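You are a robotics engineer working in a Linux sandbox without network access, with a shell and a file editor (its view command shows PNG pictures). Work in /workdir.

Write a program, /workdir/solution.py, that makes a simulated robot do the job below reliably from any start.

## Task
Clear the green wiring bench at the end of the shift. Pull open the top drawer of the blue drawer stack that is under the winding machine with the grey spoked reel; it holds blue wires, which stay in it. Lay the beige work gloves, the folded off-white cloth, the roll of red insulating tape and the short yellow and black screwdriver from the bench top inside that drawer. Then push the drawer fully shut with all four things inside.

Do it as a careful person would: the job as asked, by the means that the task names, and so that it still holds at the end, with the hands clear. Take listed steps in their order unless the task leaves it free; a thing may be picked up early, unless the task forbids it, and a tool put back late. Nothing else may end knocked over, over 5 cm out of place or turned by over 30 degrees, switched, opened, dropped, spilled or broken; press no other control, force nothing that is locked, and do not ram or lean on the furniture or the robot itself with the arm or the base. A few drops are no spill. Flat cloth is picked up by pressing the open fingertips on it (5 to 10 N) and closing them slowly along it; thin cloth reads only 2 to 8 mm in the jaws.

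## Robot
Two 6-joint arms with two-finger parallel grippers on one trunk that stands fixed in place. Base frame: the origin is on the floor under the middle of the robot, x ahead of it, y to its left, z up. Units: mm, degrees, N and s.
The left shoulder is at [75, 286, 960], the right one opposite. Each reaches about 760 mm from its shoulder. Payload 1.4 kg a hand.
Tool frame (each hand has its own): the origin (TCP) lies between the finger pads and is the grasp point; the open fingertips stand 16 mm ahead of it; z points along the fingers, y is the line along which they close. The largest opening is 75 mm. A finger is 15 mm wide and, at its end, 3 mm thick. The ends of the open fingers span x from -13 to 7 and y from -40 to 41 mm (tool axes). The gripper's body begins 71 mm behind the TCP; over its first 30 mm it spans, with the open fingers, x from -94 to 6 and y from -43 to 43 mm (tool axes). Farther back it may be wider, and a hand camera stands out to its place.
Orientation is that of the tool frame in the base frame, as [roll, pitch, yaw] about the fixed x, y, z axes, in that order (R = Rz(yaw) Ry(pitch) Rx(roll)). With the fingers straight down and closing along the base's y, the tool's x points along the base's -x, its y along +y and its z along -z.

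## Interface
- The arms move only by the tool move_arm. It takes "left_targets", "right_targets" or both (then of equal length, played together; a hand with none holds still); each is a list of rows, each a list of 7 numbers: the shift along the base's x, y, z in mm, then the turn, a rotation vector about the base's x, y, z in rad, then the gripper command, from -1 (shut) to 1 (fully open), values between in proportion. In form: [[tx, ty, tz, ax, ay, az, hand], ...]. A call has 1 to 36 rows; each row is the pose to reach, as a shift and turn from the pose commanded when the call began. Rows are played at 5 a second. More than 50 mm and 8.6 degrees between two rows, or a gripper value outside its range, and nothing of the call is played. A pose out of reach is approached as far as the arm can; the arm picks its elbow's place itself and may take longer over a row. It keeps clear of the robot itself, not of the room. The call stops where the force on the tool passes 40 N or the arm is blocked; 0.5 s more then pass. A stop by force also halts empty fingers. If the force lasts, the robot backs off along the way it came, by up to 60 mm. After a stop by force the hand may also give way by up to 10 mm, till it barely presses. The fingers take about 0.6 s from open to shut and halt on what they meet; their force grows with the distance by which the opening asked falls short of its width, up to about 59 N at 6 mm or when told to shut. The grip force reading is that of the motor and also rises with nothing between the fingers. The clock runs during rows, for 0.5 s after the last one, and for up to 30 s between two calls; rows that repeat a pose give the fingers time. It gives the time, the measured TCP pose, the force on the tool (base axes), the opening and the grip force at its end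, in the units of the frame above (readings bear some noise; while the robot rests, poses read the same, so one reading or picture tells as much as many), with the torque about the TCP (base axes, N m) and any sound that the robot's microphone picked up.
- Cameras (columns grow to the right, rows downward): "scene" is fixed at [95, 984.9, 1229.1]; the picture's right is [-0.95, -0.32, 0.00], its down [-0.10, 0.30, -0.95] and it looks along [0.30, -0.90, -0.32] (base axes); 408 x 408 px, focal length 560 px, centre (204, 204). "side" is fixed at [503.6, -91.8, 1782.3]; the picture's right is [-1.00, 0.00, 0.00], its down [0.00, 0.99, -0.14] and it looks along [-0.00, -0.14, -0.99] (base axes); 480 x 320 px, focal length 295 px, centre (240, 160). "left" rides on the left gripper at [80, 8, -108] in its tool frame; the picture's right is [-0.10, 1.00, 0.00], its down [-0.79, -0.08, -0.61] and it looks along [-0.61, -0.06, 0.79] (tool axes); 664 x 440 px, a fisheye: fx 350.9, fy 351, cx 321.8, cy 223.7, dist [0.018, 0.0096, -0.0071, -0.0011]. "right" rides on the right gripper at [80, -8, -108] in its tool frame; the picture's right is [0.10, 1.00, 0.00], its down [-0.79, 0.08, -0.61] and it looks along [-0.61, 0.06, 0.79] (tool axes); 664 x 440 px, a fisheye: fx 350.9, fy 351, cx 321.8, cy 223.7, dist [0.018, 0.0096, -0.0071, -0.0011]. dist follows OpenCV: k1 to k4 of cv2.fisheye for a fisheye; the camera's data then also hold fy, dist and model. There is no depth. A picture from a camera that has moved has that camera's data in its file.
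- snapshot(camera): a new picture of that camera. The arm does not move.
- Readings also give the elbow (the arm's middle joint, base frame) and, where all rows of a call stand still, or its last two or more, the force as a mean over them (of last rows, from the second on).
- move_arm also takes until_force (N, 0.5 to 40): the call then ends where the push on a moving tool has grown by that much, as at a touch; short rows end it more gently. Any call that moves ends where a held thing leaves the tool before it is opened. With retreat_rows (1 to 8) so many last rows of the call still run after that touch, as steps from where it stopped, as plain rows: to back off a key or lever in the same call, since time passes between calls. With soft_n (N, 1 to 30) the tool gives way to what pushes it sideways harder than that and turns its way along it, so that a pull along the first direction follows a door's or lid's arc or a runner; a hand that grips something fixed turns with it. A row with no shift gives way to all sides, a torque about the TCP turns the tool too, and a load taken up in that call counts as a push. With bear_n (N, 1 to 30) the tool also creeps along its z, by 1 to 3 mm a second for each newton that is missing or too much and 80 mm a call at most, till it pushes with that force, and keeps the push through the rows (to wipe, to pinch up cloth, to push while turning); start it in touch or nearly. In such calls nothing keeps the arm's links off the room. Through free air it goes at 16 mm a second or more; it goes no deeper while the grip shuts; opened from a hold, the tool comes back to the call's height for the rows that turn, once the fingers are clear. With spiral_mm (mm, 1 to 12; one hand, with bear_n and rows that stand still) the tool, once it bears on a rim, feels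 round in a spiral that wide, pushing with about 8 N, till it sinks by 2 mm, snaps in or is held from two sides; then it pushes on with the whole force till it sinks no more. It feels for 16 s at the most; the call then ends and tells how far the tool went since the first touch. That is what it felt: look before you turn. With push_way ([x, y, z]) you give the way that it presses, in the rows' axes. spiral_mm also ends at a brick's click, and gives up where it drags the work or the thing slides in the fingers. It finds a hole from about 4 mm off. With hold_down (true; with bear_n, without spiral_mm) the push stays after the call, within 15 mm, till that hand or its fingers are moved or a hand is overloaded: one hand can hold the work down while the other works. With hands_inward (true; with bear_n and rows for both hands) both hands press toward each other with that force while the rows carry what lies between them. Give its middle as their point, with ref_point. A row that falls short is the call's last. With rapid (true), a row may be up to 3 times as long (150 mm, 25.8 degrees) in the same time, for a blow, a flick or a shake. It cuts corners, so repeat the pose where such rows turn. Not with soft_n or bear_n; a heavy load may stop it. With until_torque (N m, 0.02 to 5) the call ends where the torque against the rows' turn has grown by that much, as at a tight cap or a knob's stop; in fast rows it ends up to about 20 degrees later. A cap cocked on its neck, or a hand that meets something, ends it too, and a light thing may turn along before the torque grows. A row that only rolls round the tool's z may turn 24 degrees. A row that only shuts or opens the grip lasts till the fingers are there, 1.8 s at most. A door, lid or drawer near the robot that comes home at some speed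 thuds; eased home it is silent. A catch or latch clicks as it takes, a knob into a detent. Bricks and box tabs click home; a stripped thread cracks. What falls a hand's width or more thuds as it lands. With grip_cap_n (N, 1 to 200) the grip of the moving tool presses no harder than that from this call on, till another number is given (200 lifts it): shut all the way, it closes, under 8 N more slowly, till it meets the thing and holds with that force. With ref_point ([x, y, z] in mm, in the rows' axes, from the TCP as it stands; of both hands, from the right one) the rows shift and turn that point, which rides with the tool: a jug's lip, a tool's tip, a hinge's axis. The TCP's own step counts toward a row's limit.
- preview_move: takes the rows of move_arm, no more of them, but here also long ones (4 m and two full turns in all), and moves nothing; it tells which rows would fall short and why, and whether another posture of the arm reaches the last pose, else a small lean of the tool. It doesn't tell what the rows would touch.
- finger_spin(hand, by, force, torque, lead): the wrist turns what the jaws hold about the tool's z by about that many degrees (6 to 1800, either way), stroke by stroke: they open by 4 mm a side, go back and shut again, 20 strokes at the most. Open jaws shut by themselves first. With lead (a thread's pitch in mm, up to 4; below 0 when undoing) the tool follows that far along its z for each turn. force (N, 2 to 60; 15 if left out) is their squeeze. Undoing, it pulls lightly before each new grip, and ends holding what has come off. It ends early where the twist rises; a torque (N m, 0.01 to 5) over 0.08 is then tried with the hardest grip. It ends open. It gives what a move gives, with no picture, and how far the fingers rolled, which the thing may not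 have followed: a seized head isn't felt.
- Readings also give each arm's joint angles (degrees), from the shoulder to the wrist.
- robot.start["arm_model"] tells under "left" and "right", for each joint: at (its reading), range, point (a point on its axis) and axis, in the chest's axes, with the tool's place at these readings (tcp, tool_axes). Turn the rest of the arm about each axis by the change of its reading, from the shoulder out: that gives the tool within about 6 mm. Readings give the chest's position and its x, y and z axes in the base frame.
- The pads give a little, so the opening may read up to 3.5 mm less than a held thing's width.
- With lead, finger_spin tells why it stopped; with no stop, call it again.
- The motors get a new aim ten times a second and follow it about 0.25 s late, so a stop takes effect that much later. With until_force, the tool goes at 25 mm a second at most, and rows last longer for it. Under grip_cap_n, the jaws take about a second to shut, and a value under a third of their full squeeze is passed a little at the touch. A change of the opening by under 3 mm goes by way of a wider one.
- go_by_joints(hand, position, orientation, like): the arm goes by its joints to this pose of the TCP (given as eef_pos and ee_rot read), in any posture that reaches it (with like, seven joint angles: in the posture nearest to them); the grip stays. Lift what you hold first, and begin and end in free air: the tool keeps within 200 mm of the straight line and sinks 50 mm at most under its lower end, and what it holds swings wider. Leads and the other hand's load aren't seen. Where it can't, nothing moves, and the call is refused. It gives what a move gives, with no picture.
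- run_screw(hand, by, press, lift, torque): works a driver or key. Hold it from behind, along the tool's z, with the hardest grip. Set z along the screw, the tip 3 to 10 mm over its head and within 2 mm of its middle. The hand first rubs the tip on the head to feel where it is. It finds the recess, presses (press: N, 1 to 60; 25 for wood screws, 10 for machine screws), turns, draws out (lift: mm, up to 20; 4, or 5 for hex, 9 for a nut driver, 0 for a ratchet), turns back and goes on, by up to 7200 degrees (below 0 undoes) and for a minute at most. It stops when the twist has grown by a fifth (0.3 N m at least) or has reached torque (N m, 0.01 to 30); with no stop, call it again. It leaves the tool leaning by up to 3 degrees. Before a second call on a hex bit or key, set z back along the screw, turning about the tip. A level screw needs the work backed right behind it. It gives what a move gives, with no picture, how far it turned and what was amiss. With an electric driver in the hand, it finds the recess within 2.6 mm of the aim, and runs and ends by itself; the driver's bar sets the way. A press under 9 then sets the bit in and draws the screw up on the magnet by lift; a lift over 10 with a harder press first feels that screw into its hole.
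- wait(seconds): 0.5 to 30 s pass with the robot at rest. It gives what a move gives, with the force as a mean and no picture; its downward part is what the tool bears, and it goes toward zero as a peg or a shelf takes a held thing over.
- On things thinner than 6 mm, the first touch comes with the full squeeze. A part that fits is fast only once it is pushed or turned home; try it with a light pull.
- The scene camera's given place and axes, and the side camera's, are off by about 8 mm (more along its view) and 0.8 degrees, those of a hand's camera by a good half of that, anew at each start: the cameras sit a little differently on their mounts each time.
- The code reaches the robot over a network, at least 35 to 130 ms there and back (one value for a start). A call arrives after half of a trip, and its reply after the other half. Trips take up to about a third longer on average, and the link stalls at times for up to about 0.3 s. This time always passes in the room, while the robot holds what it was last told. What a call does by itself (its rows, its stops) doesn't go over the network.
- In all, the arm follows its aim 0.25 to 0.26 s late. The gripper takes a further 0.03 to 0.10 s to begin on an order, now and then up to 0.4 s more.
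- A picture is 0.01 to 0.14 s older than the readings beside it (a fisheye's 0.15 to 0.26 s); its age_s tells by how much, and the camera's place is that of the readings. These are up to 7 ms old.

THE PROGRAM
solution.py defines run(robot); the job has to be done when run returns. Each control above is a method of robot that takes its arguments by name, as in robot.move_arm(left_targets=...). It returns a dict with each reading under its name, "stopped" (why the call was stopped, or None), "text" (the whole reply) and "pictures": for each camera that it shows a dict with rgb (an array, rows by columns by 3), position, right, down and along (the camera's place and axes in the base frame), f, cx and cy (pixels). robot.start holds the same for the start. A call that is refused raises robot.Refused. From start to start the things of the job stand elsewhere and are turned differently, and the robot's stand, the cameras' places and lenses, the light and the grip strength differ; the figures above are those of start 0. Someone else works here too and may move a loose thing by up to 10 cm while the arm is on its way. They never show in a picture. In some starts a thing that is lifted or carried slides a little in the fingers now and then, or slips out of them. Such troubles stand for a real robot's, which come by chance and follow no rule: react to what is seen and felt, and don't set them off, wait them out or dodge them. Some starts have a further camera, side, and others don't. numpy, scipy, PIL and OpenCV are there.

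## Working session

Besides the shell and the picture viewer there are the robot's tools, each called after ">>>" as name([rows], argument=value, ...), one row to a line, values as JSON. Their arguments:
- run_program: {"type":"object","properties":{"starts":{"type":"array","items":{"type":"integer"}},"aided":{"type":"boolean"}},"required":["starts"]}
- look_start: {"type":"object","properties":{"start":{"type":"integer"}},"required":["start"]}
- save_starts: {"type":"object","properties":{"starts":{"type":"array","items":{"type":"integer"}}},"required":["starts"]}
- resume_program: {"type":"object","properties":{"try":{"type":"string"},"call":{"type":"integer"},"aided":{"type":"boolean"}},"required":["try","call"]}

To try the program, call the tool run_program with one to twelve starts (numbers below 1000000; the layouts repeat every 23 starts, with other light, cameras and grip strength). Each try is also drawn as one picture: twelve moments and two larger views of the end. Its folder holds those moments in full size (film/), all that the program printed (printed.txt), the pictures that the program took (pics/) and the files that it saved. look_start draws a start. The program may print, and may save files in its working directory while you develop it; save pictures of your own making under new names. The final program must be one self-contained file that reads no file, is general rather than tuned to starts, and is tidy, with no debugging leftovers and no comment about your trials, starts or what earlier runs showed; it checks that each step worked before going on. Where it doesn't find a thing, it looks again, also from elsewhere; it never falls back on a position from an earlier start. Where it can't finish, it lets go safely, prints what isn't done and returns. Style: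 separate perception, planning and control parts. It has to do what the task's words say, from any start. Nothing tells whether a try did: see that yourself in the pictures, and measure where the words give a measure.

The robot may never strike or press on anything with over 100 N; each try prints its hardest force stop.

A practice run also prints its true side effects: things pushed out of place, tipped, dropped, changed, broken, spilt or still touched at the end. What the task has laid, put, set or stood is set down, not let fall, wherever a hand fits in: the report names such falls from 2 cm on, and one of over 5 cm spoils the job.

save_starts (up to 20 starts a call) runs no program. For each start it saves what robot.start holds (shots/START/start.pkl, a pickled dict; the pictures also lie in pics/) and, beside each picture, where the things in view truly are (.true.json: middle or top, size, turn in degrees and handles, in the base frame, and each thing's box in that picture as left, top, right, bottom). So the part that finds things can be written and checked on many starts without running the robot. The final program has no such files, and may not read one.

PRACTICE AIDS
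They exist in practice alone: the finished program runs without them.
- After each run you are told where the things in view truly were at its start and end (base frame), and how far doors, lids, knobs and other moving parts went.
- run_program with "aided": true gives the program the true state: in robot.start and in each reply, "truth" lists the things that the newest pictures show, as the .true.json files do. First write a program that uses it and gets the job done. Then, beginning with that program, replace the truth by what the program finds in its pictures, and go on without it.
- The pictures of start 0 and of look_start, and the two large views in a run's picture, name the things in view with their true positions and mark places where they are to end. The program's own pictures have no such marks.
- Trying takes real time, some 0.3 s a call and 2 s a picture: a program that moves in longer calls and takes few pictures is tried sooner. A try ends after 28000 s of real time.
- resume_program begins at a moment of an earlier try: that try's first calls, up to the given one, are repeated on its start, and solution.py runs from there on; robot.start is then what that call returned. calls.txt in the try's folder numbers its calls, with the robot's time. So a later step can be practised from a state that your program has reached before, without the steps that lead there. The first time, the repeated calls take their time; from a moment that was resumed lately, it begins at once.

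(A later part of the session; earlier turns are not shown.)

```bash
cd /workdir && cat src/b1_picture.py src/b2_bench.py
```

```text
# =============================================================================
# Perception: pictures, and fitting known edges to them
# =============================================================================

def ramp(value, zero, one):
    return np.clip((value - zero) / (one - zero), 0, 1)


def sample(image, pixels):
    """Values of an image at pixels (column, row) of any array shape; nan outside it."""
    flat = np.nan_to_num(pixels.reshape(-1, 2), nan=-9.0)
    return ndimage.map_coordinates(image, flat.T[::-1], order=1, cval=np.nan).reshape(pixels.shape[:-1])


def hues(rgb):
    """Brightness, and the logarithms of red and of blue against green."""
    rgb = cv2.GaussianBlur(np.asarray(rgb, np.float32), (0, 0), 0.8) + 4
    return rgb[..., 1], np.log(rgb[..., 0] / rgb[..., 1]), np.log(rgb[..., 2] / rgb[..., 1])


def given_pose(data):
    axes = Rotation.from_matrix(np.array([data["right"], data["down"], data["along"]], float).T)
    return Pose(np.array(data["position"], float), axes.as_matrix())


class Camera:
    """A camera's lens, and its colour cast as the greys of its first picture show it."""

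    def __init__(self, data):
        self.focal = np.array([data["f"], data.get("fy", data["f"])])
        self.middle = np.array([data["cx"], data["cy"]]) - 0.5
        self.bend = np.r_[np.array(data["dist"])[::-1], 1.0] if "dist" in data else None
        light, red, blue = hues(data["rgb"])
        self.cast = np.array([0.0, -0.05])
        for reach in (0.16, 0.1, 0.07):
            grey = (np.hypot(red - self.cast[0], blue - self.cast[1]) < reach) & (light > 60) & (light < 235)
            if grey.sum() > 500:
                self.cast = np.array([np.median(red[grey]), np.median(blue[grey])])

    def pixels(self, seen):
        """Pixels of points in the camera's frame; nan for those behind the lens."""
        if self.bend is None:
            plane = seen[..., :2] / np.where(seen[..., 2:] > 1, seen[..., 2:], np.nan)
        else:
            radius = np.linalg.norm(seen[..., :2], axis=-1, keepdims=True) + 1e-9
            angle = np.arctan2(radius, seen[..., 2:])
            angle = np.where(angle < 1.5, angle, np.nan)
            plane = seen[..., :2] / radius * angle * np.polyval(self.bend, angle ** 2)
        return plane * self.focal + self.middle

    def colour_maps(self, rgb):
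        """How much each pixel looks like each material."""
        light, red, blue = hues(rgb)
        red, blue = red - self.cast[0], blue - self.cast[1]
        warmth = red - blue
        green = ramp(red, -0.12, -0.28) * ramp(blue, 0.02, -0.10)
        shade = light / np.median(light[green > 0.8] if np.sum(green > 0.8) > 500 else light)
        plain = ramp(red, -0.14, -0.05) * ramp(blue, 0.08, 0.04) * ramp(warmth, 0.30, 0.20)
        beige = ramp(warmth, 0.15, 0.23) * ramp(warmth, 0.52, 0.44) * ramp(red, -0.02, 0.04) * ramp(blue, -0.07, -0.11)
        white = plain * ramp(shade, 0.6, 0.85)
        return {
            "green": green, "grey": plain, "white": white, "beige": beige,
            "pale": np.maximum(white, beige), "ground": np.maximum(green, 0.7 * white),
            "blue": ramp(red, -0.20, -0.45) * ramp(blue, 0.08, 0.18),
            "violet": ramp(blue + 0.3 * red, 0.12, 0.26),
            "wood": ramp(warmth, 0.18, 0.44) * ramp(red, -0.05, 0.05) * ramp(red, 0.55, 0.40),
            "red": ramp(red, 0.20, 0.40) * ramp(blue, -0.32, -0.20),
            "yellow": ramp(-blue - 1.7 * red, 0.06, 0.22) * ramp(red, -0.12, -0.02) * ramp(blue, -0.28, -0.42),
            "cream": plain * ramp(warmth, 0.035, 0.075) * ramp(warmth, 0.22, 0.16) * ramp(shade, 0.6, 0.8),
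            "dark": -1.5 * np.log(light),
        }


class Picture:
    """A picture as colour maps, with the camera's pose.

    That is off from the given one by an error: a turn about a pivot and a shift,
    which are expected to be as large as spread tells. align() finds the error.
    """

    def __init__(self, camera, rgb, given, pivot, spread):
        self.camera, self.given, self.pivot = camera, given, pivot
        self.spread = np.repeat(spread, 3)
        self.error = np.zeros(6)
        self.maps = camera.colour_maps(rgb)

    @property
    def pose(self):
        return self.placed(self.error)

    def placed(self, error):
        swing = turn(error[:3])
        return Pose(self.pivot + swing @ (self.given.p - self.pivot) + error[3:], swing @ self.given.R)

    def project(self, points):
        return self.camera.pixels(self.pose.into(points))

    def look_up(self, material, points):
        return sample(self.maps[material], self.project(points))

    def blank_out(self, bodies):
        """Forget what the picture shows where some convex bodies are."""
        mask = np.zeros(self.maps["dark"].shape, np.uint8)
        for body in bodies:
            pixels = self.project(trace(silhouette(body, self.pose.p)))
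            cv2.fillPoly(mask, [pixels[np.isfinite(pixels[:, 0])].astype(np.int32)], 1)
        mask = cv2.dilate(mask, np.ones((9, 9), np.uint8)) > 0
        for image in self.maps.values():
            image[mask] = np.nan


def box_corners(box):
    return np.array(list(itertools.product(box[:2], box[2:4], box[4:])), float)


def rings(centres, radii, axis):
    """Points round an axis; their hull is a cylinder or the like."""
    circle = heading(degrees(0, 350, 10)) @ tool_axes(axis, np.array([0.3, 0.5, 0.7])).T
    return (np.asarray(centres, float)[:, None] + np.reshape(radii, (-1, 1, 1)) * circle).reshape(-1, 3)


def silhouette(body, eye):
    """The closed outline of the hull of some points as seen from eye, clockwise."""
    way = np.clip(eye, body.min(0), body.max(0)) - eye
    seen = (body - eye) @ tool_axes(way if way.any() else body.mean(0) - eye, np.array([0.3, 0.5, 0.7]))
    hull = cv2.convexHull((seen[:, :2] / seen[:, 2:]).astype(np.float32), returnPoints=False).ravel()
    return body[np.r_[hull, hull[0]]]


def trace(line, lead=0.0, step=2.0):
    """Evenly spaced points along a line of straight pieces."""
    lengths = np.r_[0, np.cumsum(np.linalg.norm(np.diff(line, axis=0), axis=1))]
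    marks = np.arange(0.3, lengths[-1] - 0.2, step) + lead
    return np.stack([np.interp(marks, lengths, column) for column in line.T], -1)


def hidden(points, eye, boxes):
    """Whether one of some boxes stands between the eye and each point."""
    rays = np.where(np.abs(points - eye) < 1e-6, 1e-6, points - eye)
    covered = np.zeros(points.shape[:-1], bool)
    for box in boxes:
        low, high = (np.array(box[0::2]) + 2.5 - eye) / rays, (np.array(box[1::2]) - 2.5 - eye) / rays
        covered |= np.minimum(low, high).max(-1).clip(0) < np.maximum(low, high).min(-1).clip(None, 1)
    return covered


@dataclass
class Border:
    """A line that has a material on its right as it is seen (or, with a sign of -1, on its left)."""
    line: np.ndarray
    material: str
    sign: int = 1
    loose: bool = False


class Edges:
    """Points on the borders that a picture should show.

    Where they show depends on a state: a level move (x, y, turn about a pivot)
    of the loose borders, followed by the picture's error.
    """

    def __init__(self, picture, borders, solids, pivot):
        self.picture, self.pivot = picture, pivot
        points, ahead = (np.vstack([trace(border.line, lead) for border in borders]) for lead in (0.0, 0.1))
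        owners = np.repeat(np.arange(len(borders)), [len(trace(border.line)) for border in borders])
        pixels = picture.project(points)
        keep = np.flatnonzero(np.all(np.abs(pixels - picture.camera.middle) < picture.camera.middle + 30, 1))
        keep = keep[np.unique(np.c_[owners[keep], pixels[keep] // 6], axis=0, return_index=True)[1]]
        keep = keep[~hidden(points[keep], picture.pose.p, solids)]
        self.points, self.ahead, self.owners = points[keep], ahead[keep], owners[keep]
        self.materials, self.signs, self.loose = (np.array([getattr(border, field) for border in borders])[self.owners]
                                                  for field in ("material", "sign", "loose"))

    def pixels(self, points, state):
        moved = level_pose(self.pivot + [*state[:2], 0], state[2]).out(points - self.pivot)
        seen = self.picture.placed(state[3:]).into(np.where(self.loose[:, None], moved, points))
        return self.picture.camera.pixels(seen)

    def measure(self, state, reach):
        """How the points move across their borders with the state, and how much
        like its border the picture looks at each whole offset from each point."""
        pixels = self.pixels(self.points, state)
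        normals = unit(self.pixels(self.ahead, state) - pixels) @ [[0, -1], [1, 0]]
        steps = np.array([0.5, 0.5, 1e-3, 1e-3, 1e-3, 1e-3, 0.5, 0.5, 0.5])
        moved = np.array([self.pixels(self.points, state + step) for step in np.diag(steps)])
        jacobian = np.nan_to_num(np.sum((moved - pixels) * normals, -1).T / steps)
        spots = pixels[:, None] + np.arange(-reach - 3, reach + 4)[:, None] * normals[:, None]
        profiles = np.zeros(spots.shape[:2])
        for material in set(self.materials):
            mine = self.materials == material
            profiles[mine] = sample(self.picture.maps[material], spots[mine]) * self.signs[mine, None]
        responses = ndimage.correlate1d(profiles, [0.25, 0.35, 0.4, 0, -0.4, -0.35, -0.25], axis=1)[:, 3:-3]
        return jacobian, np.nan_to_num(responses).clip(0, 1)

    def search(self, spread, reach=80):
        """The state that fits best among many likely ones, drawn ever closer round the best so far."""
        jacobian, responses = self.measure(np.zeros(9), reach)
        rng, best = np.random.default_rng(0), np.zeros((1, 9))
        for count, width, blur, keep in ((5000, 1.1, 7, 25), (120, 0.35, 4, 12), (150, 0.15, 2.5, 1)):
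            tries = (best[:, None] + width * rng.normal(size=(len(best), count, 9))).reshape(-1, 9) * (spread > 0)
            offsets = np.clip(np.rint(tries * spread @ jacobian.T).astype(int) + reach, 0, 2 * reach)
            blurred = ndimage.gaussian_filter1d(responses, blur, axis=1, mode="constant")
            votes = blurred[np.arange(len(jacobian)), offsets].sum(1) * np.exp(-0.012 * np.sum(tries ** 2, 1))
            best = tries[np.argsort(-votes)[:keep]]
        return best[0] * spread

    def misses(self, state, reach):
        """The Jacobian, how far each border lies from its point in pixels, and how far to trust that."""
        jacobian, responses = self.measure(state, reach)
        offsets = np.arange(-reach, reach + 1)
        peaks = np.argmax(responses * np.exp(-0.5 * (offsets / reach) ** 2), 1)
        near = responses ** 2 * (np.abs(offsets - offsets[peaks, None]) <= 2)
        misses = near @ offsets / (near.sum(1) + 1e-9)
        strong = (responses[np.arange(len(peaks)), peaks] > 0.35) & (np.abs(offsets[peaks]) < reach)
        return jacobian, misses, strong / (1 + (2 * misses / reach) ** 2)


def align(pictures, model, solids=(), freedom=(0, 0, 0), pivot=np.zeros(3)):
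    """Fit the borders that model(eye) gives to some pictures, and set the pictures' errors.

    The loose borders may move by about as much as freedom tells. Returns their move
    (x, y, turn) and how many points fit on the fixed borders and on the loose ones.
    """
    views = [Edges(picture, model(picture.pose.p), solids, pivot) for picture in pictures]
    spread = np.concatenate([freedom, *(picture.spread for picture in pictures)])
    columns = [np.r_[0:3, 3 + 6 * i:9 + 6 * i] for i in range(len(views))]
    states = [np.r_[0, 0, 0, view.picture.error] if view.picture.error.any() else view.search(spread[mine])
              for view, mine in zip(views, columns)]
    for reach in (14, 10, 7, 5, 4, 4):
        normal, pull, fits = np.eye(len(spread)), np.zeros(len(spread)), np.zeros(2, int)
        for view, mine, state in zip(views, columns, states):
            jacobian, misses, trust = view.misses(state, reach)
            rows = jacobian * spread[mine] * trust[:, None] / EDGE_NOISE
            normal[np.ix_(mine, mine)] += rows.T @ rows
            pull[mine] += rows.T @ ((misses + jacobian @ state) * trust / EDGE_NOISE)
            fits += np.bincount(view.loose[trust > 0.6], minlength=2)
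        solution = np.linalg.solve(normal, pull) * spread
        states = [solution[mine] for mine in columns]
    for picture, state in zip(pictures, states):
        picture.error = state[3:]
    return states[0][:3], fits


# =============================================================================
# Perception: the gripper and the bench
# =============================================================================

def finger_line(side, opening):
    """The outline of a finger in the tool frame, clockwise as the hand's camera sees it."""
    return (FINGER * [1, side, 1] + [0, side * opening / 2, 0])[::side]


def gripper_bodies(opening):
    half = opening / 2 + 27
    return [finger_line(-1, opening), finger_line(1, opening), box_corners((-94, 8, -half, half, -101, -58))]


def find_mount(camera, data, tool, opening):
    """The pose of a hand's camera in the tool frame, from where it shows the fingers."""
    given = tool.inverse() @ given_pose(data)
    picture = Picture(camera, data["rgb"], given, given.p, MOUNT_SPREAD)
    align([picture], lambda eye: [Border(finger_line(side, opening), "dark") for side in (-1, 1)])
    return picture.pose


def bench_solids(drawn):
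    reels = [(x - radius, x + radius, back, front, z - radius, z + radius) for x, z, radius, back, front in REELS]
    return FURNITURE[:2] + MACHINES + reels + [moved_box(box, drawn * OUT) for box in DRAWER]


def bench_bodies(drawn):
    """Convex parts of the bench: points, a material, whether that is their own (1)
    or the one round them (-1), and whether they belong to the top drawer."""
    bar = rings(np.outer([-1, 1], BAR[0] * ALONG), BAR[1], ALONG)
    bodies = [(box_corners(MAT), "green", 1, False), (box_corners(BOARD), "wood", 1, False),
              (box_corners(MACHINES[0]), "green", -1, False), (box_corners(MACHINES[1]), "green", -1, False),
              (rings([FLANGE[:3]], FLANGE[3], OUT), "wood", 1, False), (box_corners(STACK), "blue", 1, False),
              (box_corners(DRAWER[0]) + drawn * OUT, "blue", 1, True),
              (box_corners(LABELS[0]) + drawn * OUT, "blue", -1, True), (bar + [0, drawn, HANDLE], "blue", -1, True)]
    for drop in np.arange(3) * HANDLES[1]:
        bodies += [(box_corners(LABELS[1]) - drop * UP, "blue", -1, False),
                   (bar + (HANDLES[0] - drop) * UP, "blue", -1, False)]
    return bodies


def borders_of(bodies):
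    """The model of some convex bodies that align() takes."""
    return lambda eye: [Border(silhouette(points, eye), *rest) for points, *rest in bodies]


def guess_bench(pictures):
    """The bench's pose in the pictures' frame to a few centimetres, by trying all against patches of colour."""
    def patch(xs, ys, zs, material, sign):
        return np.array(list(itertools.product(xs, ys, zs)), float), material, sign

    along = np.arange(-800, 250, 100)
    patches = [patch(along, [-50, -110], [800], "green", 1), patch(along, [10, 50], [800], "green", -1),
               patch([-300, -200, -100, 0, 100, 190, -620, -720], [-225], [820], "green", -1),
               patch([-400, -470, -540], [-190, -420], [800], "green", 1),
               patch([-190, -120, 120, 190], [-38], [700, 600, 500], "blue", 1),
               patch([-270, -350, -450], [-38], [700, 600, 500], "blue", -1),
               patch([-290, -228, -166], [-252], [940, 1000, 1060], "wood", 1)]
    weights = [1.0 if picture.camera.bend is None else 0.5 for picture in pictures]
    maps = [{name: cv2.GaussianBlur(np.nan_to_num(picture.maps[name]), (0, 0), 2 / weight ** 2)
             for name in ("green", "blue", "wood")} for picture, weight in zip(pictures, weights)]

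    def scores(places):
        total = np.zeros(len(places))
        cos, sin = np.cos(places[:, 2:]), np.sin(places[:, 2:])
        for points, material, sign in patches:
            x, y, z = points.T
            world = np.stack([places[:, :1] + cos * x - sin * y, places[:, 1:2] + sin * x + cos * y, z + 0 * cos], -1)
            for picture, colours, weight in zip(pictures, maps, weights):
                total += sign * weight * np.nansum(sample(colours[material], picture.project(world)), 1)
        return total

    places = np.stack(grid(np.arange(100, 900, 50), np.arange(-700, 701, 50), degrees(-20, 200, 7.5)), -1)
    in_front = np.sin(places[:, 2]) * places[:, 0] - np.cos(places[:, 2]) * places[:, 1]
    places = places[(in_front > 200) & (np.hypot(places[:, 0], places[:, 1]) < 950)]
    around = np.stack(grid(*[(-1, 0, 1)] * 3), -1) * [50, 50, 0.13]
    for keep, scale in ((40, 0.5), (10, 0.25), (4, 0.12), (1, 0.0)):
        places = places[np.argsort(-scores(places))[:keep]]
        places = np.unique((places[:, None] + scale * around).reshape(-1, 3), axis=0)
    return level_pose([*places[0, :2], 0], places[0, 2])
```

```bash
cd /workdir && cat src/b3_things.py src/b4_eyes.py src/x_dev.py; cat fake.py; cat lg.sh mk.sh sub.py f.sed
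```

```text
# =============================================================================
# Perception: the loose things
# =============================================================================

GRID = 4.0                              # mm between the points of a view from above
WORK_AREA = (-760, 250, -560, EDGE)
GOOD_MATCH = 0.71
LEAST_DENSITY = {"gloves": 0.1, "cloth": 0.25, "tape": 0.15, "screwdriver": 0.008}
TELLTALES = {"gloves": ("beige", 3000), "cloth": ("cream", 2500), "tape": ("red", 500),     # colour, square mm
             "screwdriver": ("yellow", 90), "wires": ("violet", 1500)}


@dataclass
class Shape:
    """How a thing looks that lies on level ground, with its origin on the ground under its middle.

    Each part is a material, whether it is there (1) or not (-1), and points with their normals.
    The first part's material is the one that gives the thing away.
    """
    corners: np.ndarray
    height: float
    symmetry: float         # the least turn that leaves it alike
    parts: list


@dataclass
class Thing:
    """A loose thing on the bench, as it was seen."""
    pose: Pose
    shape: Shape

    @property
    def middle(self):
        return self.pose.p

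    @property
    def axis(self):
        return self.pose.R[:, 0]

    @property
    def place(self):
        return np.r_[self.middle[:2], bearing(self.axis)]

    @property
    def outline(self):
        return self.pose.out(self.shape.corners)

    @property
    def box(self):
        return *box_round(self.outline)[:4], TOP, TOP + self.shape.height

    def follow(self, earlier, pose):
        """A pose that was meant for an earlier sight of the thing, moved along with it."""
        spin = wrap(bearing(self.axis) - bearing(earlier.axis), min(self.shape.symmetry, np.pi) or 1e-9)
        return level_pose(self.middle, spin) @ pose.shifted(-earlier.middle)


def polygon(*corners):
    """A closed level line through some corners, anticlockwise."""
    return np.array([(x, y, 0) for x, y in corners + corners[:1]], float)


def rim(line, step):
    """Points along a closed level line, and its outward normals."""
    points = trace(line, 0.0, step)
    return points, np.cross(unit(trace(line, 0.1, step) - points), UP)


def slab(line, height, step):
    """Points and normals on the top and the sides of an upright prism."""
    low, high = line.min(0), line.max(0)
    spots = np.stack(grid(*(np.linspace(a + 3, b - 3, int((b - a) / step) + 1) for a, b in zip(low[:2], high[:2]))), -1)
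    spots = spots[[cv2.pointPolygonTest(line[:, :2].astype(np.float32), tuple(spot), False) > 0 for spot in spots]]
    points, normals = rim(line, step)
    return (np.vstack([np.c_[spots, np.full(len(spots), height)], points - 2 * normals + height / 2 * UP]),
            np.vstack([np.tile(UP, (len(spots), 1)), normals + 0.2 * UP]))


def surroundings(line, height, step, gap):
    """Points just outside an upright prism: on the ground if seen from their side, else level with its top."""
    points, normals = rim(line, step)
    points = points + gap * normals
    return np.vstack([points, points + height * UP]), np.vstack([normals, -normals]) + 0.3 * UP


def turned_part(*profile):
    """Points and normals on a body of revolution that lies along x; the profile gives x, radius and slope."""
    x, radius, slope = (np.repeat(column, 9)[:, None] for column in np.array(profile, float).T)
    radial = np.tile(heading(degrees(-30, 210, 30))[:, [2, 0, 1]], (len(profile), 1))
    return x * ALONG + radius * radial + 16.5 * UP, unit(radial - slope * ALONG)


def tape_shape():
    circle = heading(degrees(0, 360, 20))
    up = np.tile(UP, (len(circle), 1))
    red = (np.vstack([22 * circle + 19 * UP, 29 * circle + 19 * UP, 31 * circle + 3 * UP, 31 * circle + 11 * UP]),
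           np.vstack([up, up, circle, circle]))
    return Shape(31 * circle[:-1], 19, 0, [("red", 1, *red), ("red", -1, *surroundings(31 * circle, 19, 10, 3))])


def screwdriver_shape():
    """Its origin is under the middle of the handle."""
    line = polygon((-25, -17), (27, -17), (70, -3), (70, 3), (27, 17), (-25, 17))
    butt = turned_part((-24, 6, 4), (-21, 12, 1.2), (-17, 16, 0.5))
    collar = turned_part((20, 13, 0), (24, 13, 0), (27, 9, -5))
    grip = turned_part((-11, 17, 0), (-3, 17, 0), (5, 16.5, -0.1), (13, 14.5, -0.3))
    shaft = np.arange(34, 68, 3)[:, None] * ALONG + 15 * UP
    return Shape(line[:-1], 33, 2 * np.pi, [("yellow", 1, *np.hstack([butt, collar])), ("grey", 1, *grip),
                                            ("grey", 1, shaft, np.tile(UP, (len(shaft), 1))),
                                            ("ground", 1, *surroundings(line, 25, 8, 5))])


def gloves_shape():
    """The fingers point along x; the upper glove's thumb is on the side of y."""
    hand = polygon((-54, -63), (95, -63), (119, 8), (108, 50), (58, 52), (52, 70), (30, 72), (-10, 54), (-48, 54))
    cuff = polygon((-133, -70), (-56, -63), (-50, 54), (-127, 68))
    line = np.vstack([cuff[:1], hand[1:-1], cuff[3:]])
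    return Shape(line[:-1], 26, 2 * np.pi, [("beige", 1, *slab(hand, 19, 14)), ("white", 1, *slab(cuff, 15, 20)),
                                            ("beige", -1, *surroundings(hand, 19, 12, 5))])


def cloth_shape(length, width):
    line = polygon((-1, -1), (1, -1), (1, 1), (-1, 1)) * [length / 2, width / 2, 0]
    return Shape(line[:-1], 14, np.pi / 2 if length == width else np.pi,
                 [("white", 1, *slab(line, 6, 12)), ("pale", -1, *surroundings(line, 8, 12, 5))])


SHAPES = {"gloves": [gloves_shape()], "tape": [tape_shape()], "screwdriver": [screwdriver_shape()],
          "cloth": [cloth_shape(*size) for size in ((130, 130), (130, 80), (90, 90), (190, 130), (255, 130))]}


def top_view(picture, material, area, height, solids):
    """A grid of points on a level area, and where the picture shows a material on them."""
    points = level_grid(area, height, GRID)
    shown = picture.look_up(material, points) > 0.5
    shown &= unit(picture.pose.p - points)[..., 2] > 0.3
    shown[shown] = ~hidden(points[shown], picture.pose.p, solids)
    return points, shown


def likeness(picture, shape, places, solids=()):
    """For each place (x, y, turn) and each part of a shape that lies there on the bench:
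    how much of it the picture shows, and how much of it looks right."""
    axes = turn(places[:, 2:] * UP)
    origins = np.c_[places[:, :2], np.full(len(places), TOP)][:, None]
    shown, right = [], []
    for material, sign, points, normals in shape.parts:
        points = points @ np.swapaxes(axes, 1, 2) + origins
        weights = ((unit(picture.pose.p - origins) @ axes)[:, 0] @ normals.T).clip(1e-6)
        values = picture.look_up(material, points)
        weights *= (np.isfinite(values) & ~hidden(points, picture.pose.p, solids)) / weights.sum(1, keepdims=True)
        shown.append(weights.sum(1))
        right.append(np.nansum(weights * (values if sign > 0 else 1 - values), 1))
    return np.array(shown).T, np.array(right).T


def settle_shape(picture, shape, places):
    """The place near one of some places where a shape fits the picture best and lies on the bench."""
    size = np.linalg.norm(shape.corners, axis=1).max()
    around = np.stack(grid(*[(-1, 0, 1)] * 3), -1) * [0.15 * size, 0.15 * size, 0.3 * (shape.symmetry > 0)]
    for keep, scale in ((8, 0.5), (5, 0.3), (3, 0.2), (1, 0.12), (1, 0.07), (1, 0.04), (1, 0)):
        shown, right = likeness(picture, shape, places)
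        front = places[:, 1] + np.max(turn(places[:, 2:] * UP)[:, 1] @ shape.corners.T, 1)
        places = places[np.argsort(np.sum(0.5 * shown - right, 1) + ramp(front - EDGE, 50, 90))[:keep]]
        places = np.unique((places[:, None] + scale * around).reshape(-1, 3), axis=0)
    return places[0]


def fit_thing(picture, shape, places, solids):
    """A thing of a shape near one of some places, how much it looks like one, and how much of it shows."""
    place = settle_shape(picture, shape, places)
    shown, right = (values[0] for values in likeness(picture, shape, place[None], solids))
    matches = (right + 0.03) / (shown + 0.06)
    DBG.append((place, shown, matches))
    return (Thing(level_pose([*place[:2], TOP], place[2]), shape), (place[1] < EDGE) * (matches.mean() + matches[0]) / 2,
            min(shown[0], shown.mean(), shown.min() + 0.45))


def find_thing(picture, name, solids):
    """A thing that the picture shows well, anywhere on the bench, or None. Its usual shape is tried first."""
    for shape, least_shown in zip(SHAPES[name], itertools.chain([0.8], itertools.repeat(0.96))):
        points, mask = top_view(picture, shape.parts[0][0], WORK_AREA, TOP + shape.height / 2, solids)
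        size = np.linalg.norm(shape.corners, axis=1).max()
        density = ndimage.gaussian_filter(mask.astype(float), size / 3 / GRID)
        peaks = (density == ndimage.maximum_filter(density, int(size / GRID))) & (density > LEAST_DENSITY[name])
        offsets, turns = np.linspace(-0.6, 0.6, 9) * size, np.arange(0, shape.symmetry + 0.01, 0.3)
        fits = [fit_thing(picture, shape, np.stack(grid(x + offsets, y + offsets, some), -1), solids)
                for x, y, _ in points[peaks][np.argsort(-density[peaks])][:3]
                for some in np.array_split(turns, len(turns) // 7 + 1)]
        thing, match, shown = max(fits, key=lambda fit: fit[1], default=(None, 0, 0))
        if match > GOOD_MATCH:
            return thing if shown > least_shown else None
    return None


def track_thing(picture, thing, solids):
    """A thing where the picture shows it, at least in part, close to where it was seen before; or None."""
    turns = (-0.25, 0, 0.25) if thing.shape.symmetry else [0]
    places = np.stack(grid(np.arange(-18, 19, 6), np.arange(-18, 19, 6), turns), -1) + thing.place
    seen, match, shown = fit_thing(picture, thing.shape, places, solids)
    return seen if match > GOOD_MATCH and shown > 0.42 else None


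def still_there(picture, thing, solids):
    """Whether a picture from any side agrees that a thing has not been moved along the bench."""
    offsets = np.arange(-110, 111, 10)
    places = thing.place + np.outer(offsets, ALONG)
    shown, right = likeness(picture, thing.shape, places, solids)
    scores = np.sum(right - 0.5 * shown, 1)
    DBG.append(scores)
    return scores[np.abs(offsets) <= 20].max() > scores.max() - 0.05


def open_floor(drawn, margin=0.0):
    """The part of the drawer's floor that is not under the bench, as a tall box."""
    return INSIDE[0] + margin, INSIDE[1] - margin, EDGE + margin, INSIDE[3] + drawn - margin, 0, 2 * TOP


def find_in_drawer(picture, name, drawn):
    """A box round what has the colour of a thing in the drawer, or None if there is too little of it."""
    material, least_area = TELLTALES[name]
    area = np.add(open_floor(drawn, 12)[:4], (0, 0, -50, 0))
    points, mask = top_view(picture, material, area, FLOOR + 12, bench_solids(drawn))
    DBG.append((name, mask.sum() * GRID ** 2))
    if mask.sum() * GRID ** 2 < least_area:
        return None
    return box_round(np.percentile(points[mask], (3, 97), axis=0), 8)


DBG = []
# =============================================================================
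# Perception: the cameras
# =============================================================================

class Eyes:
    """The robot's cameras, and where those of the hands sit on their grippers."""

    def __init__(self, robot):
        self.robot = robot
        start, shots = robot.start, robot.start["pictures"]
        self.cameras = {name: Camera(shot) for name, shot in shots.items()}
        self.mounts = {side: find_mount(self.cameras[side], shots[side], read_tool(start, side),
                                        start[f"{side}_opening"]) for side in SIDES}

    def shoot(self, name):
        return self.robot.snapshot(camera=name)["pictures"][name]

    def fixed_picture(self, name, shot, base):
        given = base @ given_pose(shot)
        return Picture(self.cameras[name], shot["rgb"], given, given.p, FIXED_SPREAD)

    def hand_picture(self, side, shot, tool, opening, doubt=1.0):
        """The picture of a hand that is taken to be at the pose tool."""
        picture = Picture(self.cameras[side], shot["rgb"], self.mounts[side], tool.p, doubt * np.array(HAND_SPREAD))
        picture.blank_out(gripper_bodies(opening))
        picture.given = tool @ picture.given
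        return picture

    def find_base(self, shots, readings):
        """The robot's base frame in the bench frame, or None if the bench does not show well."""
        def pictures(base):
            return [self.hand_picture(name, shot, base @ read_tool(readings, name), readings[f"{name}_opening"])
                    if name in SIDES else self.fixed_picture(name, shot, base) for name, shot in shots.items()]

        model = borders_of([(*body[:3], True) for body in bench_bodies(0)])
        base = guess_bench(pictures(level_pose(np.zeros(3), 0))).inverse()
        for freedom in ((25, 25, 0.05), (15, 15, 0.03)):
            move, fits = align(pictures(base), model, bench_solids(0), freedom)
            base = level_pose([*move[:2], 0], move[2]).inverse() @ base
        return base if fits.sum() > 500 else None




import pickle, time, traceback
np.set_printoptions(precision=1, suppress=True, linewidth=220)
REC=[]
def T(truth,name):
    for t in truth or []:
        if name in t['name'] and 'centre' in t: return t
def true_base(truth):
    D=T(truth,'drawer'); a=unit(D['axis']); h=np.array(D['handles'][0])-a*D['now']; h[2]=0
    return Pose(h,np.array([[a[1],-a[0],0],a,UP]).T).inverse()
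def tplace(t,B,n):
    c=B.out(t['centre'])
    if n=='screwdriver': ax=unit((c-B.out(t['handles'][0]))*[1,1,0]); return np.r_[(c-22*ax)[:2],bearing(ax)]
    if n=='cloth': o=B.out(t['corners']); return np.r_[c[:2],bearing(o[1]-o[0])]
    return np.r_[c[:2],bearing(B.R@heading(np.radians(t['yaw']))) if n=='gloves' else 0]
class Spy:
    """logs calls and records pictures"""
    def __init__(s,robot):
        s.r=robot; s.start=robot.start; s.Refused=robot.Refused; s.last=robot.start; s.n=0; s.job=None
        s.truth={}; s.keep(robot.start); s.base=true_base(s.truth.values()) if T(s.truth.values(),'drawer') else None
    def keep(s,r):
        for t in r.get('truth') or []:
            if 'centre' in t: s.truth[t['name']]=t
    def move_arm(s,**k):
        r=s.r.move_arm(**k); s.last=r; s.n+=1; s.keep(r)
        side='left' if 'left_targets' in k else 'right'; B=s.job.base
        rows=k[side+'_targets']; p=B@read_tool(r,side)
        F=np.array(r.get(side+'_mean force',r[side+'_ft_force']))
        ex=[a+':'+str(b)[:60] for a,b in r.items() if not a.startswith(('left_','right_','chest')) and a not in ('text','truth','pictures','clock','stopped','stops so far') and "allow" not in a and "stopped" not in a]
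        print(f"{'!' if r['stopped'] or ex else ' '} #{s.n} {r['clock']:.0f}s {side[0]} n{len(rows)} d={B.R@rows[-1][:3]} p={p.p} F={B.R@F} o={r[side+'_opening']} g={r[side+'_grasp_force']:.0f}",(r["stopped"] or "")[:90],*ex)
        return r
    def snapshot(s,camera):
        r=s.r.snapshot(camera=camera); s.n+=1; s.keep(r); s.shot=r
        return r
    def __getattr__(s,k): return getattr(s.r,k)
def show(spy,name):
    t=T(spy.truth.values(),name); B=spy.base
    if not t or not B: return ''
    if name=='cloth': return f"true {B.out(t['centre'])} top {t['top_z']} open {t['lies_open']}"
    return f"true {B.out(t['centre'])} tilt {t['tilt']} {t['foot_top_z']}"
def wrapm(cls,name,after=None,before=None):
    f=getattr(cls,name)
    def g(self,*a,**k):
        if before: before(self,*a,**k)
        r=f(self,*a,**k)
        if after: after(self,r,*a,**k)
        return r
    setattr(cls,name,g)
def _look_before(self,hand,*a): self._pre=(hand.pose,hand.doubt,self.drawn)
def _look(self,p,hand,*a):
    spy=self.robot; D=T(spy.truth.values(),'drawer')
    REC.append(dict(n=spy.n,cam=hand.side,pic=spy.shot['pictures'][hand.side],truth=list(spy.truth.values()),tool=self._pre[0],doubt=self._pre[1],drawn=self._pre[2],opening=hand.opening,things={k:(t.pose.p,t.pose.R) for k,t in self.things.items()},error=p.error,held=hand.held))
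    REC[-1]['tool']=(self._pre[0].p,self._pre[0].R)
    print(f"  look {len(REC)-1} #{spy.n} {hand.side[0]} at {hand.pose.p.round()} fits {p.fits} d {np.degrees(p.error[:3])} {p.error[3:]} sum {np.degrees(hand.error[:3])} {hand.error[3:]} drawn {self.drawn:.1f}",D['now'] if D else '')
def _sight(self,found,p,names):
    spy=self.robot; out=''
    for n in found:
        th=self.things[n]; me=np.r_[th.middle[:2],bearing(th.axis)]; out+=f' {n} ({me[0]:.0f} {me[1]:.0f} {np.degrees(me[2]):.0f})'
        t=T(spy.truth.values(),n)
        if t and spy.base: e=me-tplace(t,spy.base,n); out+=' e(%.0f %.0f %.0f)'%(e[0],e[1],np.degrees(wrap(e[2],th.shape.symmetry or 1e-9)))
    print('    sight',out,'' if len(names)>1 or found else 'NOT '+names[0])
wrapm(Worker,'look',_look,_look_before); wrapm(Worker,'sight',_sight)
wrapm(Hand,'press',lambda s,r,*a,**k:print('    press',np.array(s.trails)[-7:],'%.1f'%r,s.pose.p))
wrapm(Hand,'grip',lambda s,r,n,*a,**k:print('    grip',n,s.opening))
wrapm(Job,'put_away',lambda s,r,n:print('   laid',n,np.round(s.laid[n][:4]),show(s.robot,n)),lambda s,n:print('==',n,'#%d'%s.robot.n,s.robot.last['clock']))
for _n in ('open_drawer','shut_drawer','drag','search_bench','search_drawer'): wrapm(Job,_n,None,lambda s,*a,_n=_n,**k:print('--',_n,*a[:1],'#%d'%s.robot.n))
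def _logf(name,fmt):
    f=globals()[name]
    def g(*a,**k):
        DBG.clear(); r=f(*a,**k); fmt(r,*a); return r
    globals()[name]=g
_logf('find_in_drawer',lambda r,*a:print('    in drawer',DBG,r and np.round(r[:4])))
_logf('still_there',lambda r,*a:print('    still',r,np.round(100*DBG[-1]).astype(int)))
for _n in ('plan_drawer','plan_gloves','plan_grasp','plan_pinch','plan_drag','plan_set_down','plan_spread'):
    _logf(_n,lambda r,room,arm,*a,_n=_n:r and print('   ',_n,'%.1f'%r.cost,r.poses[-1].p.round(),np.degrees(arm.posture(r.poses[-1])).round()))
_init=Worker.__init__
def _init2(self,robot):
    robot.job=self; _init(self,robot); print('base',self.base.p,np.degrees(bearing(self.base.R[:,0])).round(1),robot.base and robot.base.p)
Worker.__init__=_init2
_run=run
def run(robot):
    spy=Spy(robot); pickle.dump(robot.start,open('start.pkl','wb'))
    with open('log.txt','w') as f, contextlib.redirect_stdout(f):
        try: _run(spy); print('clock',spy.last['clock'],'calls',spy.n)
        except Exception: print(traceback.format_exc())
        finally: pickle.dump(REC,open('rec.pkl','wb'))
    print(*[l for l in open('log.txt') if l[0] not in ' -=b'][-14:],sep='')
"""kinematic stand-in for the robot and the cameras, to try the planning offline"""
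import sys,pickle,copy,types,os
os.system('sh mk.sh src/x_dev.py; cp solution.py /tmp/fake_sol.py') if len(sys.argv)<4 else 0
exec(open('/tmp/fake_sol.py').read())
from tab import truth
class Fake:
    class Refused(Exception): pass
    def __init__(s,n):
        s.start=pickle.load(open(f'shots/{n}/start.pkl','rb')); s.start['truth']=list(truth(n).values())
        s.r={k:v for k,v in s.start.items() if k.startswith(('left_','right_','clock'))}; s.r['stopped']=None
    def move_arm(s,**k):
        side='left' if 'left_targets' in k else 'right'; rows=np.array(k[side+'_targets'])
        assert len(rows)<=36 and np.linalg.norm(np.diff(np.vstack([np.zeros(7),rows])[:,:3],axis=0),axis=1).max()<=50
        Rs=Rotation.from_rotvec(np.vstack([np.zeros(7),rows])[:,3:6]); assert (Rs[1:]*Rs[:-1].inv()).magnitude().max()<0.15
        P=read_tool(s.r,side); row=rows[-1].copy()
        s.r=dict(s.r); s.r[side+'_eef_pos']=P.p+row[:3]; s.r[side+'_ee_rot']=Rotation.from_matrix(turn(row[3:6])@P.R).as_euler('xyz',degrees=True)
        s.r[side+'_opening']=max((row[6]+1)*37.5,W[0]); s.r['clock']+=len(rows)*.2+.5
        return s.r
W=[0]; PL={}; MOD=eval(sys.argv[2]) if len(sys.argv)>2 else {}
Eyes.__init__=lambda s,r:None
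def fb(s):
    B=s.robot.base; PL.clear()
    for n in THINGS: PL[n]=tplace(T(s.robot.truth.values(),n),B,n)+MOD.get(n,0)
    return B,s.robot.start
Worker.find_base=fb
Worker.look=lambda s,h,*a:None
def sight(s,p,names):
    for n in names: s.things[n]=Thing(level_pose([*PL[n][:2],TOP],PL[n][2]),SHAPES[n][0])
    return list(names)
Worker.sight=sight
still_there=lambda *a:True
find_in_drawer=lambda p,n,d:(-142,142,d-212,d-106,FLOOR,611)
def press(s,way,free,most,*a,**k):
    d=35 if way[2]<-.9 else free+25
    if way[2]<-.9 and s.held: d=most-30
    s.shift(d*way); s.shift(5*way); return 5.0
Hand.press=press
_g=Hand.grip
def grip(s,n,*a,**k): W[0]=np.mean(GRIPS[n]); _g(s,n,*a,**k); W[0]=W[0]
Hand.grip=grip
_l=Hand.let_go
def lg(s,w): W[0]=0; _l(s,w)
Hand.let_go=lg
_sb=Job.search_bench
def sb(s,n,*a,**k):
    if n in s.things: PL[n][:2]=s.things[n].middle[:2]; print('   now at',PL[n])
    return _sb(s,n,*a,**k)
Job.search_bench=sb
if __name__=='__main__':
    import io
    for n in eval(sys.argv[1]):
        f=io.StringIO(); t0=time.time(); W[0]=0
        with contextlib.redirect_stdout(f):
            try: spy=Spy(Fake(n)); _run(spy); print('clock %.0f'%spy.last['clock'])
            except Exception as e: print('   ERR',repr(e),traceback.format_exc().splitlines()[-6:-1])
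        open(f'/tmp/fake{n}.txt','w').write(f.getvalue())
        L=[l.strip() for l in f.getvalue().splitlines() if not l.startswith(('  #','==','--','base','    grip','   laid'))]
        print(n,'%.0fs'%(time.time()-t0),' | '.join(l.split(' [')[0].replace('plan_','')+(' ['+l.split(' [')[1] if l.startswith(('plan_set','plan_spr','now')) else '') for l in L),flush=True)
# lg.sh RUN [from,to] [all]
d=runs/$1; f=$d/log.txt; [ -f $f ] || f=$d/printed.txt
if [ -n "$3" ]; then cat -n $f; else cat -n $f | grep -v "^ *[0-9]*.  #"; fi | awk -v r="${2:-1,99999}" 'BEGIN{split(r,a,",")} $1>=a[1]&&$1<=a[2]' | sed 's/\t/ /; s/  */ /g; s/\. / /g; s/\.\]/]/g; s/\[ /[/g' | cut -c1-${4:-170}
cat src/a_head.py src/a2_model.py src/b1_picture.py src/b2_bench.py src/b3_things.py src/b4_eyes.py src/c_plan.py src/c2_moves.py src/d_control.py src/e_job.py $1 > solution.py
def sub(f,a,b,n=0):
    f='/workdir/src/'+f+'.py'; s=open(f).read(); assert a in s,(f,a); open(f,'w').write(s.replace(a,b) if not n else s.replace(a,b,n))
def cut(f,a,b,new):
    f='/workdir/src/'+f+'.py'; s=open(f).read(); i=s.index(a); j=s.index(b,i+1) if b else len(s); open(f,'w').write(s[:i]+new+s[j:])
s/The bench is cleared and the drawer is shut./OK/; s/\. / /g; s/  */ /g; s/set_down/sd/g; s/drawer/dr/g; s/gloves/gl/g
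```

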